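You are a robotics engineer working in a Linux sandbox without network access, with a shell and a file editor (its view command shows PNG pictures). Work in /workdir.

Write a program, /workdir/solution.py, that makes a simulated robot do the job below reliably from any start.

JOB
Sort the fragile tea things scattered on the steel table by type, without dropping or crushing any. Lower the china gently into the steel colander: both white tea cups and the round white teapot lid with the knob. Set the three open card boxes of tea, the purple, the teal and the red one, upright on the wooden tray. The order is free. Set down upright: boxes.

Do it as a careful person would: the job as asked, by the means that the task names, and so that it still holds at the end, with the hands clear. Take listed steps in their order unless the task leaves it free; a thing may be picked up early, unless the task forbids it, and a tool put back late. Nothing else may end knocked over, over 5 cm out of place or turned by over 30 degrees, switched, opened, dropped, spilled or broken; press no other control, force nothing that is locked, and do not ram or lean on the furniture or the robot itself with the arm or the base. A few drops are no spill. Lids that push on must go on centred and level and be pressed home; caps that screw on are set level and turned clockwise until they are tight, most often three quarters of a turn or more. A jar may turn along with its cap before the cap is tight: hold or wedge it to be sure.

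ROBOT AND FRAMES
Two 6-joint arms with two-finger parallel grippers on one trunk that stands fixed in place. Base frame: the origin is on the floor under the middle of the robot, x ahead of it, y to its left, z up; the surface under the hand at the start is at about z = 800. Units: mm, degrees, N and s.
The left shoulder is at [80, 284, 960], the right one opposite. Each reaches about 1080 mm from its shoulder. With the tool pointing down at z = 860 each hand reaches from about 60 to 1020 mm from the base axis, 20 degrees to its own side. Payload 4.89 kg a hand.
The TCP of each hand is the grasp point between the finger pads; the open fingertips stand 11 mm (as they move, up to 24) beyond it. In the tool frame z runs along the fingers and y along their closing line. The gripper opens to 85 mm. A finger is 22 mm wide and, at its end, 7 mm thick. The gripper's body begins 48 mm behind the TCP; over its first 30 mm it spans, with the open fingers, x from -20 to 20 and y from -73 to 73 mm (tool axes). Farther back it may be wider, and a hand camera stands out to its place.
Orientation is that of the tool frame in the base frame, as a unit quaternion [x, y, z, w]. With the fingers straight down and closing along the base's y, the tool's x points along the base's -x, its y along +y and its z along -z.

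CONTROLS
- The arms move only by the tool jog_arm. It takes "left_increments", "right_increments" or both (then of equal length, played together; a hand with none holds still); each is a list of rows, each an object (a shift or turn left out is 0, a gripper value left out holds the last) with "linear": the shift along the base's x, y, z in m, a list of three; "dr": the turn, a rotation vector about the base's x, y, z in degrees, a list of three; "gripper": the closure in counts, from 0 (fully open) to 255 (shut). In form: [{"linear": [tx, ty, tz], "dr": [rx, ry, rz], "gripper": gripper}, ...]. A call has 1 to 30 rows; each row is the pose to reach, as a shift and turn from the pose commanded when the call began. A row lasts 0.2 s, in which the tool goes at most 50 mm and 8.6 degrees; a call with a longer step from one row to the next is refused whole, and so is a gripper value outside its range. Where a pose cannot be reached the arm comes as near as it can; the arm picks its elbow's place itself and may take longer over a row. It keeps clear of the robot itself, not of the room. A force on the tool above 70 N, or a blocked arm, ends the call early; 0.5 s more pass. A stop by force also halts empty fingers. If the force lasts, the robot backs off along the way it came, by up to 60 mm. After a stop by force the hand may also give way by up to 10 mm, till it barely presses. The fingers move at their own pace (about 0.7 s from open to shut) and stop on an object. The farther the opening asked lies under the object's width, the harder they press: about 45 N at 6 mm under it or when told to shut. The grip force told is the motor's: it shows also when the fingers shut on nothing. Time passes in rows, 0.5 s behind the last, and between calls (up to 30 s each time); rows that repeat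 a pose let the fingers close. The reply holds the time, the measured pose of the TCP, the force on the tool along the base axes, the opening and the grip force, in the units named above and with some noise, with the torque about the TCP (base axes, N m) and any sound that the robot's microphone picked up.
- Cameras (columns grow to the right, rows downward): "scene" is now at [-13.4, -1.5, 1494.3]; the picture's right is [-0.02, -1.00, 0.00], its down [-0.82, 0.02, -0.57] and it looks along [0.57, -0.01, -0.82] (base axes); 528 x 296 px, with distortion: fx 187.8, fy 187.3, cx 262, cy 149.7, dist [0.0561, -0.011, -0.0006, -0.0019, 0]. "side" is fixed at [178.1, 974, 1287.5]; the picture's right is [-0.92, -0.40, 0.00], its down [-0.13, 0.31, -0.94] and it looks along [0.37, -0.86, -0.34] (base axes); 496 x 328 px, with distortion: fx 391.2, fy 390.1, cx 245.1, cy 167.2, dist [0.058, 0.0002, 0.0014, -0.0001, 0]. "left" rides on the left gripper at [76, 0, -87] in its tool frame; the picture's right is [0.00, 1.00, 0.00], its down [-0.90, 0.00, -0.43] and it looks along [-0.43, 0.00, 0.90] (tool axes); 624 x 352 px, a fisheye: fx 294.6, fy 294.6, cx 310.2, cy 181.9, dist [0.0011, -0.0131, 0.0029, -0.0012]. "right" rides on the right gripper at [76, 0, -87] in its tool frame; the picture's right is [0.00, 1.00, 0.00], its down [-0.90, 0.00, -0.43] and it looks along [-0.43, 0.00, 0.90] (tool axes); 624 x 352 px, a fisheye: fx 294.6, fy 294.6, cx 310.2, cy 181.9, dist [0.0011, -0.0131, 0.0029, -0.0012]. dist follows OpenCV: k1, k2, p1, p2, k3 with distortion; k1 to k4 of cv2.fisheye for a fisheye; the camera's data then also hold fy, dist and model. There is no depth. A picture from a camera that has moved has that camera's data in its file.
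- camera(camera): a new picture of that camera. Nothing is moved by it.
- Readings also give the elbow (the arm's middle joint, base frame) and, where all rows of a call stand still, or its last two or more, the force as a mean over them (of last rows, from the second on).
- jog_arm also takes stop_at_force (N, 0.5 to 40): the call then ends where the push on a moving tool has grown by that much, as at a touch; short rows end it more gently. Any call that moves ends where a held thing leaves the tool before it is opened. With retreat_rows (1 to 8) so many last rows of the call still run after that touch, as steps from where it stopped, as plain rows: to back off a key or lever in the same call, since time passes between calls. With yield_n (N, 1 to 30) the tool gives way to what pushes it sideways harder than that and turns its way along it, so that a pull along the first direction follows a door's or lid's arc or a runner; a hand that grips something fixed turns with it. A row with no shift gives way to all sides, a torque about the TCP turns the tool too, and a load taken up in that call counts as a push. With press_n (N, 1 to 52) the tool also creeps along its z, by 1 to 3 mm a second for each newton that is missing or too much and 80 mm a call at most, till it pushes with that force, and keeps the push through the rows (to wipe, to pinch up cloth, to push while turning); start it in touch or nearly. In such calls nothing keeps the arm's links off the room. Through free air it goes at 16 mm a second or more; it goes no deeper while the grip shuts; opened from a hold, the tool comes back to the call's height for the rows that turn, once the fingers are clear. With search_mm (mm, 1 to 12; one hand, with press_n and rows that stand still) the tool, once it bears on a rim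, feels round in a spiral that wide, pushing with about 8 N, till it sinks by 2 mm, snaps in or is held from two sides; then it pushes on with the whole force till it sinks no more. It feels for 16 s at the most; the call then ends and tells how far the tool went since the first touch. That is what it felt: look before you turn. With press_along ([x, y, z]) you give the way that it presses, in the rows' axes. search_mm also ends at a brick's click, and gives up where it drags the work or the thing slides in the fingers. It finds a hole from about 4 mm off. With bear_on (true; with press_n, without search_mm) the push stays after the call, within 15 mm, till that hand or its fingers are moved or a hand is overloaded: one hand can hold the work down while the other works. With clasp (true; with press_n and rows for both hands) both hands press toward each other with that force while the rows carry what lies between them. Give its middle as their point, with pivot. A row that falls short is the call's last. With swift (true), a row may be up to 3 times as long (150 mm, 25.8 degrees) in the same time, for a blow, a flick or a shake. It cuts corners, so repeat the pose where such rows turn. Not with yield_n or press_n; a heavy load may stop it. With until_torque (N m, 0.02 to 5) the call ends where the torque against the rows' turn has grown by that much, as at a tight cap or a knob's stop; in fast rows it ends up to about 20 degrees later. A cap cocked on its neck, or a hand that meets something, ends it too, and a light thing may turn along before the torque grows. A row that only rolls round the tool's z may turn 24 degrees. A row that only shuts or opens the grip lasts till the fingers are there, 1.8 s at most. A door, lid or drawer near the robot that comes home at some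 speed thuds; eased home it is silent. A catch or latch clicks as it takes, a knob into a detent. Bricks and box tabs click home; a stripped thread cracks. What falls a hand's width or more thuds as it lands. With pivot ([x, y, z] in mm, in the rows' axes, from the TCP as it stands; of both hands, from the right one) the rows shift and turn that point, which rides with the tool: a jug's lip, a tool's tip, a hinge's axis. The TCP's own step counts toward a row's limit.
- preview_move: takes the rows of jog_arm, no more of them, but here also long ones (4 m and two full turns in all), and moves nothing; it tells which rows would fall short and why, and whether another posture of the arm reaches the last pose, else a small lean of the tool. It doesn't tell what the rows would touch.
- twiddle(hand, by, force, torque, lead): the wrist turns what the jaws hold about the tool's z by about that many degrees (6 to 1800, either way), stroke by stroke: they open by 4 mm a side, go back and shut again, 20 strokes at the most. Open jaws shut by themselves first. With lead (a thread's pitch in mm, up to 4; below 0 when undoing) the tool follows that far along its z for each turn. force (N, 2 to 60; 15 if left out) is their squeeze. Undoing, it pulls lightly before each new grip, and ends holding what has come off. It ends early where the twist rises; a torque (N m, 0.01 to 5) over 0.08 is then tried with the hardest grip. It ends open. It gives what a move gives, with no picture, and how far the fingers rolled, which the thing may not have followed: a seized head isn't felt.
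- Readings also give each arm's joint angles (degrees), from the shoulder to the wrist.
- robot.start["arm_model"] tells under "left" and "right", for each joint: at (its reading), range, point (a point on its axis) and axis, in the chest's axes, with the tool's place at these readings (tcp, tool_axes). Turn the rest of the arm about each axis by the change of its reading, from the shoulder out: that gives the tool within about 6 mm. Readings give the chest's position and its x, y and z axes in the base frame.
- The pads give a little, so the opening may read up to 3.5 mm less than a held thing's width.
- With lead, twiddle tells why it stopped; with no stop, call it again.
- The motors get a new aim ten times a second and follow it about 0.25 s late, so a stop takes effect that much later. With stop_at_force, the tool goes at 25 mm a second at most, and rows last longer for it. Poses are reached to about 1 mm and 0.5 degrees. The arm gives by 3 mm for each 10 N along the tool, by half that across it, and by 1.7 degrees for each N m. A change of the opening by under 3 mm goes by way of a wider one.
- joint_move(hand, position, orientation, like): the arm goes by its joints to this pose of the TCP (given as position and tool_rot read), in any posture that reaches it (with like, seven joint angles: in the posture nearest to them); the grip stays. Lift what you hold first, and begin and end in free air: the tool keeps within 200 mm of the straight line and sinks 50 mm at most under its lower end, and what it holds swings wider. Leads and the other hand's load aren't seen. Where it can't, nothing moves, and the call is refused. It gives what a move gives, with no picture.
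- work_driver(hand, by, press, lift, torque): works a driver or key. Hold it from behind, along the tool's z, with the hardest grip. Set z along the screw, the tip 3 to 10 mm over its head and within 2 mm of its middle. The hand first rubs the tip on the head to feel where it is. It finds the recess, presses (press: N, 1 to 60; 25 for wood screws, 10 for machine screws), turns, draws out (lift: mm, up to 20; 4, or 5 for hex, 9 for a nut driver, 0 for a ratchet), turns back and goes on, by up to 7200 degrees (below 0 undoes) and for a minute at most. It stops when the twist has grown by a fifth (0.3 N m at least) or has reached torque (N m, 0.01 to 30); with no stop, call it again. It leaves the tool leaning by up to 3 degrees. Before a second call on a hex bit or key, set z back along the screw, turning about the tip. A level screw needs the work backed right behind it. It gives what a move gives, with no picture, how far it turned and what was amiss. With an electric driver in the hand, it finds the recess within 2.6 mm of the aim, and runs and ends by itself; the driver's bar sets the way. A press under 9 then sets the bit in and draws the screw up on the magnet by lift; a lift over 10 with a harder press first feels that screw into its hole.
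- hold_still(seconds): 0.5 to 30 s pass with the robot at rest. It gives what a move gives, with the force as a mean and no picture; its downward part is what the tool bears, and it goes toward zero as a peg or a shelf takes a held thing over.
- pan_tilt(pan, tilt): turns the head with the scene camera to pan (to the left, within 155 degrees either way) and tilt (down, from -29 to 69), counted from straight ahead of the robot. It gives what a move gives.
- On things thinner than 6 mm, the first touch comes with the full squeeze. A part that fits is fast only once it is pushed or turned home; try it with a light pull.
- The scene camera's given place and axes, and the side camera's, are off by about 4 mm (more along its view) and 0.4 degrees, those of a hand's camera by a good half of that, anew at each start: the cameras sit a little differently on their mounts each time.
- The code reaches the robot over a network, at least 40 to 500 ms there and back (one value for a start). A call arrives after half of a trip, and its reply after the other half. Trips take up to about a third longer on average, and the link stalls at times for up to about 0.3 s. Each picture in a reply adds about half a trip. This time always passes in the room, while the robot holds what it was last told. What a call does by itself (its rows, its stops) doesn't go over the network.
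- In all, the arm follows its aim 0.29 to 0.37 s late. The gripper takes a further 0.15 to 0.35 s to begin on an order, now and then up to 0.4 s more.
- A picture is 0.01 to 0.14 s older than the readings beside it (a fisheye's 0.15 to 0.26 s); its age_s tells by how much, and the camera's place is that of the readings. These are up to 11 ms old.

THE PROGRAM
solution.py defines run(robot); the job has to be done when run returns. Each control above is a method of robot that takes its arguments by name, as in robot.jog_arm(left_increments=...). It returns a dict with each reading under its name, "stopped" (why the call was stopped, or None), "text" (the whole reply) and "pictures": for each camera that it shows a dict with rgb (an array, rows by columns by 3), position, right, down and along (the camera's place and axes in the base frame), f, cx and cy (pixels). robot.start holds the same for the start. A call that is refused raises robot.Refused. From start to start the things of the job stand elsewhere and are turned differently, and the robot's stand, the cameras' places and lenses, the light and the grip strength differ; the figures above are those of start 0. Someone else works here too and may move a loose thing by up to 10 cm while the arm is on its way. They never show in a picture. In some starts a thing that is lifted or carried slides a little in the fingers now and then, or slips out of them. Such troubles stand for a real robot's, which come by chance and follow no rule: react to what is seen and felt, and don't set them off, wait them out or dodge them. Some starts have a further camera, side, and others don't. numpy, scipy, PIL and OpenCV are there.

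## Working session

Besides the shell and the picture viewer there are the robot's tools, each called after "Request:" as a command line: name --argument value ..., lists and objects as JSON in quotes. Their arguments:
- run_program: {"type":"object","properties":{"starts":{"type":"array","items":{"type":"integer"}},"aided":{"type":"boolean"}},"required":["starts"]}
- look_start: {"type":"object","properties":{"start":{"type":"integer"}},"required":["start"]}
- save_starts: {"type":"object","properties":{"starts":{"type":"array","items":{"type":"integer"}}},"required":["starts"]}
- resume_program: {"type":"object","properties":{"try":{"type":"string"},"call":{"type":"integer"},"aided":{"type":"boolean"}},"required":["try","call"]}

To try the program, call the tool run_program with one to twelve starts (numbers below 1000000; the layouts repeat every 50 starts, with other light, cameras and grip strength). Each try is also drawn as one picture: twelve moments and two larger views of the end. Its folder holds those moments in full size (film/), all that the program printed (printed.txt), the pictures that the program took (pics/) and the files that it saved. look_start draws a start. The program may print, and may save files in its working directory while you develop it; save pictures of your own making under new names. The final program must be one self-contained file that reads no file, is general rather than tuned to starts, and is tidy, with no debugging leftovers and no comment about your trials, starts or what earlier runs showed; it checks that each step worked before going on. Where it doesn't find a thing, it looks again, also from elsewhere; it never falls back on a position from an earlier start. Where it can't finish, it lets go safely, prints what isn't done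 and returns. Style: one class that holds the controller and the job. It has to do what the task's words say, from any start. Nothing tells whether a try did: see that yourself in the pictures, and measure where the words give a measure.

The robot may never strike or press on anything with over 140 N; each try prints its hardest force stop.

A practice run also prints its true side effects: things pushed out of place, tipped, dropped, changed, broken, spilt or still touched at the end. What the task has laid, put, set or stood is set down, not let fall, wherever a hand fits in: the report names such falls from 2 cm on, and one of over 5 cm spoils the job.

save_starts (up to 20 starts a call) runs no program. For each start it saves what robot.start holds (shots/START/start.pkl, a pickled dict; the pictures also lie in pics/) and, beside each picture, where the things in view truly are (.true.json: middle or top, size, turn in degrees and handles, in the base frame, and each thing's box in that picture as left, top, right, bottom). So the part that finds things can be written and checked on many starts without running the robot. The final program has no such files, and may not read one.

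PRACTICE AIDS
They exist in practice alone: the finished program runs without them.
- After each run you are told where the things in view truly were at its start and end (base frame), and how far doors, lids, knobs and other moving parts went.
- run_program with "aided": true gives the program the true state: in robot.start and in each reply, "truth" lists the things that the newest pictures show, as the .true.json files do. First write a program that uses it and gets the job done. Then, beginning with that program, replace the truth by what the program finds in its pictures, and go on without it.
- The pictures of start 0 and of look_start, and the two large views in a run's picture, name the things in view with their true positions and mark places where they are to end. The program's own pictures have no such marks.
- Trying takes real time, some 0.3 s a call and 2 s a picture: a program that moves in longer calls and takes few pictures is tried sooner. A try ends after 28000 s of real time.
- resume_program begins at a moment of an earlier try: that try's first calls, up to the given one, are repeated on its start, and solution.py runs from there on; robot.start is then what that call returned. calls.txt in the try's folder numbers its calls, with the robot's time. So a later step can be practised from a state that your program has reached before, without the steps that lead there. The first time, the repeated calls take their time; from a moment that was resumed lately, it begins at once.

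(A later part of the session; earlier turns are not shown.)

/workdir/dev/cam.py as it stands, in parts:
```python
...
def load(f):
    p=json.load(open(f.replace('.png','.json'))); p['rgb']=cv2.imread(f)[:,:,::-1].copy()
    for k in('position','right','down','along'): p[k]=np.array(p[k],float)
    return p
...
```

View /tmp/ends1.png

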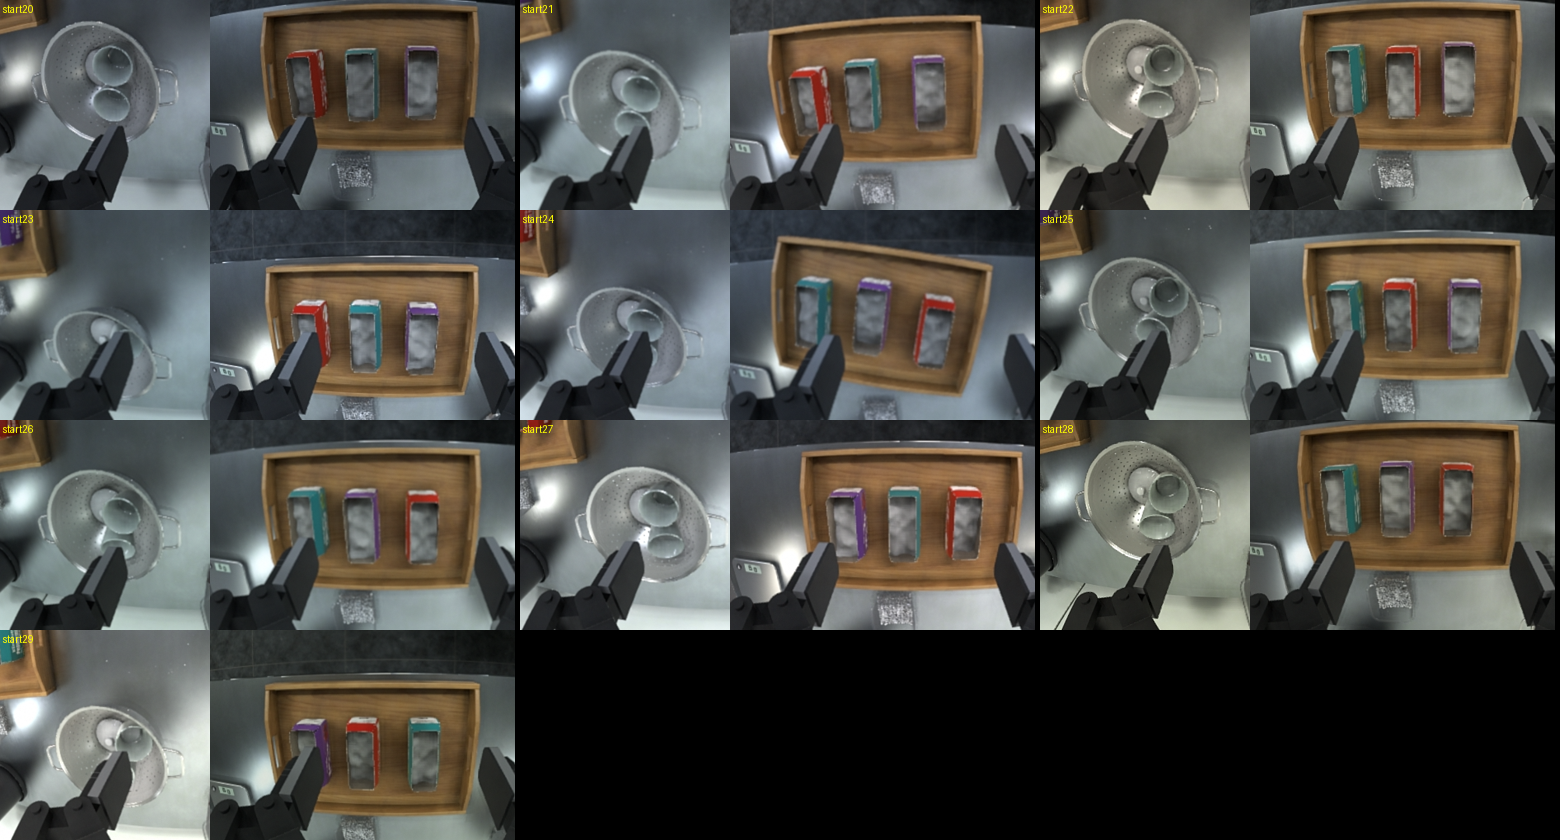

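Request:
run_program --starts '[30,31,32,33,34,35,36,37,38,39]'

```text
start 30: the program ran to its end; ended at 327 s after 123 calls; force stops 0; side effects: none; picture: runs/016_start30/film.png
truly, at the start (base frame, mm): tea box middle [456.0, 190.0, 839.0], turned -168.0 degrees; wooden tray middle [570.0, -370.0, 831.0], turned -90.0 degrees; tea box middle [844.0, -218.0, 839.0], turned 11.0 degrees; tea box middle [470.0, -19.0, 839.0], turned 58.0 degrees; tea cup middle [835.0, 483.0, 835.0], turned -83.0 degrees; colander middle [840.0, 30.0, 862.0], turned -90.0 degrees; tea cup middle [624.0, 80.0, 835.0], turned 62.0 degrees; teapot lid middle [638.0, -64.0, 820.0], turned 72.0 degrees; measuring spoon middle [520.0, 278.0, 803.0], turned 0.0 degrees; measuring spoon middle [523.0, 349.0, 803.0], turned 0.0 degrees
truly, at the end (base frame, mm): tea box middle [567.0, -370.0, 848.0], turned 180.0 degrees; wooden tray middle [570.0, -370.0, 831.0], turned -90.0 degrees; tea box middle [568.0, -501.0, 848.0], turned 0.0 degrees; tea box middle [560.0, -252.0, 848.0], turned 0.0 degrees; tea cup middle [801.0, 55.0, 869.0], turned 38.0 degrees; colander middle [840.0, 30.0, 862.0], turned -90.0 degrees; tea cup middle [881.0, 45.0, 866.0], turned 62.0 degrees; teapot lid middle [832.0, 12.0, 842.0], turned 100.0 degrees; measuring spoon middle [520.0, 278.0, 803.0], turned 0.0 degrees; measuring spoon middle [523.0, 349.0, 803.0], turned 0.0 degrees
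truly, parts that move: front handle of the second large storage box turns from 0 (shut) to 95 (open) degrees: 0 at the start, 0 to 0 on the way, 0 at the end; front handle of the herb box turns from 0 (shut) to 95 (open) degrees: 0 at the start, 0 to 0 on the way, 0 at the end; front handle of the first large storage box turns from 0 (shut) to 95 (open) degrees: 0 at the start, 0 to 0 on the way, 0 at the end; kettle lid turns from 0 (shut) to 82 (open) degrees: -0 at the start, -0 to -0 on the way, -0 at the end; kettle switch turns from 0 (shut) to 14 (open) degrees: 0 at the start, 0 to 0 on the way, 0 at the end; kitchen scale tare button slides from 0 (shut) to 2 (open) mm: -0 at the start, -0 to -0 on the way, -0 at the end; back handle of the herb box turns from 0 (shut) to 95 (open) degrees: 0 at the start, 0 to 0 on the way, 0 at the end
All the tea things are sorted.

start 31: the program ran to its end; ended at 360 s after 119 calls; force stops 0; side effects: none; picture: runs/016_start31/film.png
truly, at the start (base frame, mm): tea box middle [480.0, 115.0, 839.0], turned 98.0 degrees; wooden tray middle [620.0, -370.0, 831.0], turned -90.0 degrees; tea box middle [867.0, -244.0, 839.0], turned 173.0 degrees; tea box middle [504.0, -56.0, 839.0], turned 1.0 degrees; tea cup middle [770.0, 222.0, 835.0], turned 86.0 degrees; colander middle [914.0, 41.0, 862.0], turned -3.0 degrees; tea cup middle [679.0, 176.0, 835.0], turned 2.0 degrees; teapot lid middle [647.0, 30.0, 820.0], turned -57.0 degrees
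truly, at the end (base frame, mm): tea box middle [617.0, -264.0, 848.0], turned 180.0 degrees; wooden tray middle [620.0, -370.0, 831.0], turned -90.0 degrees; tea box middle [613.0, -502.0, 848.0], turned 180.0 degrees; tea box middle [613.0, -383.0, 848.0], turned 0.0 degrees; tea cup middle [887.0, 76.0, 867.0], turned 25.0 degrees; colander middle [914.0, 41.0, 862.0], turned -3.0 degrees; tea cup middle [955.0, 58.0, 862.0], turned -9.0 degrees; teapot lid middle [907.0, 21.0, 842.0], turned -57.0 degrees; measuring spoon middle [570.0, 278.0, 803.0], turned 0.0 degrees; measuring spoon middle [573.0, 349.0, 803.0], turned 0.0 degrees
truly, parts that move: front handle of the second large storage box turns from 0 (shut) to 95 (open) degrees: 0 at the start, 0 to 0 on the way, 0 at the end; front handle of the herb box turns from 0 (shut) to 95 (open) degrees: 0 at the start, 0 to 0 on the way, 0 at the end; front handle of the first large storage box turns from 0 (shut) to 95 (open) degrees: 0 at the start, 0 to 0 on the way, 0 at the end; kettle lid turns from 0 (shut) to 82 (open) degrees: -0 at the start, -0 to -0 on the way, -0 at the end; kettle switch turns from 0 (shut) to 14 (open) degrees: 0 at the start, 0 to 0 on the way, 0 at the end; kitchen scale tare button slides from 0 (shut) to 2 (open) mm: -0 at the start, -0 to -0 on the way, -0 at the end
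All the tea things are sorted.

start 32: the program ran to its end; ended at 365 s after 116 calls; force stops 0; side effects: none; picture: runs/016_start32/film.png
truly, at the start (base frame, mm): tea box middle [430.0, 200.0, 839.0], turned -90.0 degrees; wooden tray middle [513.0, -388.0, 831.0], turned 89.0 degrees; tea box middle [835.0, -206.0, 839.0], turned 52.0 degrees; tea box middle [414.0, 52.0, 839.0], turned 154.0 degrees; tea cup middle [749.0, 607.0, 835.0], turned 105.0 degrees; colander middle [836.0, 73.0, 862.0], turned 98.0 degrees; tea cup middle [541.0, 228.0, 835.0], turned -113.0 degrees; teapot lid middle [602.0, 55.0, 820.0], turned -116.0 degrees; measuring spoon middle [469.0, 328.0, 803.0], turned 0.0 degrees; measuring spoon middle [472.0, 399.0, 803.0], turned 0.0 degrees
truly, at the end (base frame, mm): tea box middle [510.0, -512.0, 848.0], turned -1.0 degrees; wooden tray middle [513.0, -388.0, 831.0], turned 89.0 degrees; tea box middle [511.0, -401.0, 848.0], turned -1.0 degrees; tea box middle [510.0, -282.0, 848.0], turned 179.0 degrees; tea cup middle [817.0, 116.0, 862.0], turned -160.0 degrees; colander middle [836.0, 73.0, 862.0], turned 98.0 degrees; tea cup middle [881.0, 75.0, 868.0], turned -124.0 degrees; teapot lid middle [826.0, 57.0, 842.0], turned -116.0 degrees; measuring spoon middle [469.0, 328.0, 803.0], turned 0.0 degrees; measuring spoon middle [472.0, 399.0, 803.0], turned 0.0 degrees
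truly, parts that move: front handle of the herb box turns from 0 (shut) to 95 (open) degrees: 0 at the start, 0 to 0 on the way, 0 at the end; front handle of the second large storage box turns from 0 (shut) to 95 (open) degrees: 0 at the start, 0 to 0 on the way, 0 at the end; front handle of the first large storage box turns from 0 (shut) to 95 (open) degrees: 0 at the start, 0 to 0 on the way, 0 at the end; kettle lid turns from 0 (shut) to 82 (open) degrees: -0 at the start, -0 to -0 on the way, -0 at the end; kettle switch turns from 0 (shut) to 14 (open) degrees: 0 at the start, 0 to 0 on the way, 0 at the end; kitchen scale tare button slides from 0 (shut) to 2 (open) mm: -0 at the start, -0 to -0 on the way, -0 at the end
All the tea things are sorted.

start 33: the program ran to its end; ended at 367 s after 137 calls; force stops 0; side effects: none; picture: runs/016_start33/film.png
truly, at the start (base frame, mm): tea box middle [400.0, 110.0, 839.0], turned 180.0 degrees; wooden tray middle [520.0, -370.0, 831.0], turned -90.0 degrees; tea box middle [781.0, -204.0, 839.0], turned 178.0 degrees; tea box middle [415.0, -32.0, 839.0], turned 49.0 degrees; tea cup middle [767.0, 258.0, 835.0], turned -150.0 degrees; colander middle [790.0, 30.0, 862.0], turned -90.0 degrees; tea cup middle [613.0, 119.0, 835.0], turned -6.0 degrees; teapot lid middle [578.0, 12.0, 820.0], turned -10.0 degrees; measuring spoon middle [470.0, 278.0, 803.0], turned 0.0 degrees; measuring spoon middle [473.0, 349.0, 803.0], turned 0.0 degrees
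truly, at the end (base frame, mm): tea box middle [515.0, -269.0, 848.0], turned -180.0 degrees; wooden tray middle [520.0, -370.0, 831.0], turned -90.0 degrees; tea box middle [513.0, -508.0, 848.0], turned -180.0 degrees; tea box middle [523.0, -388.0, 848.0], turned -1.0 degrees; tea cup middle [765.0, 68.0, 868.0], turned 89.0 degrees; colander middle [790.0, 30.0, 862.0], turned -90.0 degrees; tea cup middle [834.0, 26.0, 867.0], turned -25.0 degrees; teapot lid middle [777.0, 13.0, 842.0], turned 50.0 degrees; measuring spoon middle [470.0, 278.0, 803.0], turned 0.0 degrees; rock sugar tub middle [750.0, -410.0, 835.0], turned -87.0 degrees; measuring spoon middle [473.0, 349.0, 803.0], turned 0.0 degrees
truly, parts that move: front handle of the second large storage box turns from 0 (shut) to 95 (open) degrees: 0 at the start, 0 to 0 on the way, 0 at the end; front handle of the herb box turns from 0 (shut) to 95 (open) degrees: 0 at the start, 0 to 0 on the way, 0 at the end; front handle of the first large storage box turns from 0 (shut) to 95 (open) degrees: 0 at the start, 0 to 0 on the way, 0 at the end; kettle lid turns from 0 (shut) to 82 (open) degrees: -0 at the start, -0 to -0 on the way, -0 at the end; kettle switch turns from 0 (shut) to 14 (open) degrees: 0 at the start, 0 to 0 on the way, 0 at the end; kitchen scale tare button slides from 0 (shut) to 2 (open) mm: -0 at the start, -0 to -0 on the way, -0 at the end
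Looking again: the lid is not seen where it was expected.
All the tea things are sorted.

start 34: the program ran to its end; ended at 336 s after 120 calls; force stops 0; side effects: none; picture: runs/016_start34/film.png
truly, at the start (base frame, mm): tea box middle [470.0, 211.0, 839.0], turned -170.0 degrees; wooden tray middle [570.0, -320.0, 831.0], turned -90.0 degrees; tea box middle [843.0, -194.0, 839.0], turned -150.0 degrees; tea box middle [480.0, 20.0, 839.0], turned -90.0 degrees; tea cup middle [771.0, 461.0, 835.0], turned -141.0 degrees; colander middle [840.0, 80.0, 862.0], turned -90.0 degrees; tea cup middle [624.0, 161.0, 835.0], turned 51.0 degrees; teapot lid middle [594.0, 32.0, 820.0], turned -146.0 degrees; measuring spoon middle [520.0, 328.0, 803.0], turned 0.0 degrees
truly, at the end (base frame, mm): tea box middle [568.0, -324.0, 848.0], turned 180.0 degrees; wooden tray middle [570.0, -320.0, 831.0], turned -90.0 degrees; tea box middle [564.0, -204.0, 848.0], turned 180.0 degrees; tea box middle [572.0, -443.0, 848.0], turned 180.0 degrees; tea cup middle [808.0, 117.0, 863.0], turned -156.0 degrees; colander middle [840.0, 80.0, 862.0], turned -90.0 degrees; tea cup middle [883.0, 91.0, 867.0], turned 54.0 degrees; teapot lid middle [832.0, 63.0, 842.0], turned -147.0 degrees; measuring spoon middle [520.0, 328.0, 803.0], turned 0.0 degrees; measuring spoon middle [523.0, 399.0, 803.0], turned 0.0 degrees
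truly, parts that move: front handle of the herb box turns from 0 (shut) to 95 (open) degrees: 0 at the start, 0 to 0 on the way, 0 at the end; front handle of the second large storage box turns from 0 (shut) to 95 (open) degrees: 0 at the start, 0 to 0 on the way, 0 at the end; front handle of the first large storage box turns from 0 (shut) to 95 (open) degrees: 0 at the start, 0 to 0 on the way, 0 at the end; kettle lid turns from 0 (shut) to 82 (open) degrees: -0 at the start, -0 to -0 on the way, -0 at the end; kettle switch turns from 0 (shut) to 14 (open) degrees: 0 at the start, 0 to 0 on the way, 0 at the end; kitchen scale tare button slides from 0 (shut) to 2 (open) mm: -0 at the start, -0 to -0 on the way, -0 at the end
All the tea things are sorted.

start 35: the program ran to its end; ended at 325 s after 116 calls; force stops 0; side effects: none; picture: runs/016_start35/film.png
truly, at the start (base frame, mm): tea box middle [462.0, 197.0, 839.0], turned 175.0 degrees; wooden tray middle [524.0, -277.0, 831.0], turned -90.0 degrees; tea box middle [870.0, -207.0, 839.0], turned 127.0 degrees; tea box middle [470.0, 51.0, 839.0], turned 25.0 degrees; tea cup middle [821.0, 320.0, 835.0], turned -176.0 degrees; colander middle [863.0, 80.0, 862.0], turned 3.0 degrees; tea cup middle [635.0, 229.0, 835.0], turned 120.0 degrees; teapot lid middle [631.0, 78.0, 820.0], turned 3.0 degrees; measuring spoon middle [520.0, 328.0, 803.0], turned 0.0 degrees; measuring spoon middle [523.0, 399.0, 803.0], turned 0.0 degrees
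truly, at the end (base frame, mm): tea box middle [515.0, -166.0, 848.0], turned 180.0 degrees; wooden tray middle [524.0, -277.0, 831.0], turned -90.0 degrees; tea box middle [516.0, -408.0, 848.0], turned -179.0 degrees; tea box middle [516.0, -287.0, 848.0], turned -1.0 degrees; tea cup middle [831.0, 112.0, 867.0], turned -177.0 degrees; colander middle [863.0, 80.0, 862.0], turned 3.0 degrees; tea cup middle [908.0, 86.0, 867.0], turned 119.0 degrees; teapot lid middle [855.0, 61.0, 842.0], turned -47.0 degrees; measuring spoon middle [520.0, 328.0, 803.0], turned 0.0 degrees; measuring spoon middle [523.0, 399.0, 803.0], turned 0.0 degrees
truly, parts that move: front handle of the herb box turns from 0 (shut) to 95 (open) degrees: 0 at the start, 0 to 0 on the way, 0 at the end; front handle of the first large storage box turns from 0 (shut) to 95 (open) degrees: 0 at the start, 0 to 0 on the way, 0 at the end; kettle lid turns from 0 (shut) to 82 (open) degrees: -0 at the start, -0 to -0 on the way, -0 at the end; front handle of the second large storage box turns from 0 (shut) to 95 (open) degrees: 0 at the start, 0 to 0 on the way, 0 at the end; kettle switch turns from 0 (shut) to 14 (open) degrees: 0 at the start, 0 to 0 on the way, 0 at the end
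All the tea things are sorted.

start 36: the program ran to its end; ended at 315 s after 117 calls; force stops 0; side effects: none; picture: runs/016_start36/film.png
truly, at the start (base frame, mm): tea box middle [465.0, 200.0, 839.0], turned -47.0 degrees; wooden tray middle [570.0, -320.0, 831.0], turned -90.0 degrees; tea box middle [828.0, -202.0, 839.0], turned -144.0 degrees; tea box middle [471.0, 7.0, 839.0], turned -174.0 degrees; tea cup middle [745.0, 473.0, 835.0], turned -49.0 degrees; colander middle [818.0, 87.0, 862.0], turned 89.0 degrees; tea cup middle [617.0, 156.0, 835.0], turned -60.0 degrees; teapot lid middle [613.0, 23.0, 820.0], turned 158.0 degrees; measuring spoon middle [520.0, 328.0, 803.0], turned 0.0 degrees; measuring spoon middle [523.0, 399.0, 803.0], turned 0.0 degrees
truly, at the end (base frame, mm): tea box middle [562.0, -212.0, 848.0], turned 1.0 degrees; wooden tray middle [570.0, -320.0, 831.0], turned -90.0 degrees; tea box middle [561.0, -330.0, 848.0], turned -178.0 degrees; tea box middle [563.0, -449.0, 848.0], turned -180.0 degrees; tea cup middle [860.0, 100.0, 862.0], turned -79.0 degrees; colander middle [818.0, 87.0, 862.0], turned 89.0 degrees; tea cup middle [790.0, 123.0, 868.0], turned -62.0 degrees; teapot lid middle [807.0, 69.0, 842.0], turned 160.0 degrees; measuring spoon middle [520.0, 328.0, 803.0], turned 0.0 degrees; measuring spoon middle [523.0, 399.0, 803.0], turned 0.0 degrees
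truly, parts that move: front handle of the herb box turns from 0 (shut) to 95 (open) degrees: 0 at the start, 0 to 0 on the way, 0 at the end; front handle of the second large storage box turns from 0 (shut) to 95 (open) degrees: 0 at the start, 0 to 0 on the way, 0 at the end; front handle of the first large storage box turns from 0 (shut) to 95 (open) degrees: 0 at the start, 0 to 0 on the way, 0 at the end; kettle lid turns from 0 (shut) to 82 (open) degrees: -0 at the start, -0 to -0 on the way, -0 at the end; kettle switch turns from 0 (shut) to 14 (open) degrees: 0 at the start, 0 to 0 on the way, 0 at the end; kitchen scale tare button slides from 0 (shut) to 2 (open) mm: -0 at the start, -0 to -0 on the way, -0 at the end
All the tea things are sorted.

start 37: the program ran to its end; ended at 355 s after 127 calls; force stops 0; side effects: none; picture: runs/016_start37/film.png
truly, at the start (base frame, mm): tea box middle [494.0, 243.0, 839.0], turned -116.0 degrees; wooden tray middle [540.0, -347.0, 831.0], turned 85.0 degrees; tea box middle [845.0, -117.0, 839.0], turned 121.0 degrees; tea box middle [470.0, 97.0, 839.0], turned -21.0 degrees; tea cup middle [682.0, 563.0, 835.0], turned -18.0 degrees; colander middle [840.0, 130.0, 862.0], turned -90.0 degrees; tea cup middle [693.0, 368.0, 835.0], turned 23.0 degrees; teapot lid middle [646.0, 72.0, 820.0], turned -166.0 degrees; measuring spoon middle [519.0, 378.0, 803.0], turned 0.0 degrees
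truly, at the end (base frame, mm): tea box middle [542.0, -239.0, 848.0], turned 175.0 degrees; wooden tray middle [540.0, -347.0, 831.0], turned 85.0 degrees; tea box middle [520.0, -479.0, 848.0], turned -5.0 degrees; tea box middle [530.0, -357.0, 848.0], turned -5.0 degrees; tea cup middle [884.0, 140.0, 862.0], turned -56.0 degrees; colander middle [840.0, 130.0, 862.0], turned -90.0 degrees; tea cup middle [827.0, 173.0, 862.0], turned 132.0 degrees; teapot lid middle [830.0, 112.0, 842.0], turned -166.0 degrees; measuring spoon middle [519.0, 378.0, 803.0], turned 0.0 degrees; measuring spoon middle [522.0, 449.0, 803.0], turned 0.0 degrees
truly, parts that move: front handle of the herb box turns from 0 (shut) to 95 (open) degrees: 0 at the start, 0 to 0 on the way, 0 at the end; kettle lid turns from 0 (shut) to 82 (open) degrees: -0 at the start, -0 to -0 on the way, -0 at the end; front handle of the second large storage box turns from 0 (shut) to 95 (open) degrees: 0 at the start, 0 to 0 on the way, 0 at the end; front handle of the first large storage box turns from 0 (shut) to 95 (open) degrees: 0 at the start, 0 to 0 on the way, 0 at the end; kettle switch turns from 0 (shut) to 14 (open) degrees: 0 at the start, 0 to 0 on the way, 0 at the end; kitchen scale tare button slides from 0 (shut) to 2 (open) mm: -0 at the start, -0 to -0 on the way, -0 at the end
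All the tea things are sorted.

start 38: the program ran to its end; ended at 345 s after 116 calls; force stops 0; side effects: none; picture: runs/016_start38/film.png
truly, at the start (base frame, mm): tea box middle [432.0, 145.0, 839.0], turned -80.0 degrees; wooden tray middle [570.0, -320.0, 831.0], turned -90.0 degrees; tea box middle [880.0, -245.0, 839.0], turned -173.0 degrees; tea box middle [593.0, -4.0, 839.0], turned 2.0 degrees; tea cup middle [728.0, 595.0, 835.0], turned -35.0 degrees; colander middle [832.0, 86.0, 862.0], turned -93.0 degrees; tea cup middle [592.0, 242.0, 835.0], turned 5.0 degrees; teapot lid middle [575.0, 110.0, 820.0], turned -175.0 degrees; measuring spoon middle [520.0, 328.0, 803.0], turned 0.0 degrees
truly, at the end (base frame, mm): tea box middle [568.0, -198.0, 848.0], turned 0.0 degrees; wooden tray middle [570.0, -320.0, 831.0], turned -90.0 degrees; tea box middle [566.0, -446.0, 848.0], turned -179.0 degrees; tea box middle [566.0, -328.0, 848.0], turned 0.0 degrees; tea cup middle [875.0, 91.0, 867.0], turned -66.0 degrees; colander middle [832.0, 86.0, 862.0], turned -93.0 degrees; tea cup middle [791.0, 117.0, 865.0], turned 138.0 degrees; teapot lid middle [818.0, 70.0, 842.0], turned -177.0 degrees; measuring spoon middle [520.0, 328.0, 803.0], turned 0.0 degrees; measuring spoon middle [523.0, 399.0, 803.0], turned 0.0 degrees
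truly, parts that move: front handle of the herb box turns from 0 (shut) to 95 (open) degrees: 0 at the start, 0 to 0 on the way, 0 at the end; front handle of the second large storage box turns from 0 (shut) to 95 (open) degrees: 0 at the start, 0 to 0 on the way, 0 at the end; front handle of the first large storage box turns from 0 (shut) to 95 (open) degrees: 0 at the start, 0 to 0 on the way, 0 at the end; kettle lid turns from 0 (shut) to 82 (open) degrees: -0 at the start, -0 to -0 on the way, -0 at the end; kettle switch turns from 0 (shut) to 14 (open) degrees: 0 at the start, 0 to 0 on the way, 0 at the end; kitchen scale tare button slides from 0 (shut) to 2 (open) mm: -0 at the start, -0 to -0 on the way, -0 at the end
All the tea things are sorted.

start 39: the program ran to its end; ended at 380 s after 139 calls; force stops 0; side effects: none; picture: runs/016_start39/film.png
truly, at the start (base frame, mm): tea box middle [455.0, 261.0, 839.0], turned 138.0 degrees; wooden tray middle [570.0, -270.0, 831.0], turned -90.0 degrees; tea box middle [855.0, -114.0, 839.0], turned -135.0 degrees; tea box middle [471.0, 80.0, 839.0], turned -78.0 degrees; tea cup middle [731.0, 350.0, 835.0], turned 35.0 degrees; colander middle [840.0, 130.0, 862.0], turned -90.0 degrees; tea cup middle [659.0, 203.0, 835.0], turned 65.0 degrees; teapot lid middle [624.0, 35.0, 820.0], turned 164.0 degrees; measuring spoon middle [519.0, 378.0, 803.0], turned 0.0 degrees; measuring spoon middle [522.0, 449.0, 803.0], turned 0.0 degrees
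truly, at the end (base frame, mm): tea box middle [566.0, -156.0, 848.0], turned 179.0 degrees; wooden tray middle [570.0, -270.0, 831.0], turned -90.0 degrees; tea box middle [563.0, -276.0, 848.0], turned 180.0 degrees; tea box middle [572.0, -396.0, 848.0], turned 0.0 degrees; tea cup middle [814.0, 167.0, 862.0], turned 152.0 degrees; colander middle [840.0, 130.0, 862.0], turned -90.0 degrees; tea cup middle [883.0, 141.0, 867.0], turned 65.0 degrees; teapot lid middle [834.0, 110.0, 842.0], turned 175.0 degrees; measuring spoon middle [519.0, 378.0, 803.0], turned 0.0 degrees; rock sugar tub middle [800.0, -310.0, 835.0], turned -87.0 degrees
truly, parts that move: front handle of the herb box turns from 0 (shut) to 95 (open) degrees: 0 at the start, 0 to 0 on the way, 0 at the end; kettle lid turns from 0 (shut) to 82 (open) degrees: -0 at the start, -0 to -0 on the way, -0 at the end; front handle of the second large storage box turns from 0 (shut) to 95 (open) degrees: 0 at the start, 0 to 0 on the way, 0 at the end; front handle of the first large storage box turns from 0 (shut) to 95 (open) degrees: 0 at the start, 0 to 0 on the way, 0 at the end; kettle switch turns from 0 (shut) to 14 (open) degrees: 0 at the start, 0 to 0 on the way, 0 at the end; kitchen scale tare button slides from 0 (shut) to 2 (open) mm: -0 at the start, -0 to -0 on the way, -0 at the end
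Looking again: the purple box is not seen where it was expected.
All the tea things are sorted.
```

```bash
cd /workdir && cat > dev/again.py <<'EOF'
# the last two close looks before each mid-job survey
import sys,glob,os,json
from PIL import Image, ImageDraw
rows=[]
for d in sys.argv[2:]:
    fs=sorted((f for f in glob.glob(d+'/pics/*.png') if not os.path.basename(f).startswith('000_')),key=lambda f:int(os.path.basename(f).split('_')[0]))
    z=[json.load(open(f[:-4]+'.json'))['position'][2] for f in fs]
    for i in range(9,len(fs)-9):
        if z[i]>1170 and z[i-1]<1170: rows.append((d,fs[i-2],fs[i-1]))
im=Image.new('RGB',(2*500,282*len(rows)))
for r,(d,*f) in enumerate(rows):
    for c in(0,1):
        im.paste(Image.open(f[c]).convert('RGB').resize((500,282)),(500*c,282*r))
        ImageDraw.Draw(im).text((500*c+3,282*r+3),d[-7:]+' '+os.path.basename(f[c])+str([round(x) for x in json.load(open(f[c][:-4]+'.json'))['position']]),fill=(255,255,0))
im.save(sys.argv[1])
EOF
python3 dev/again.py /tmp/again.png runs/016_start33 runs/016_start39
```

```text
(no output)
```

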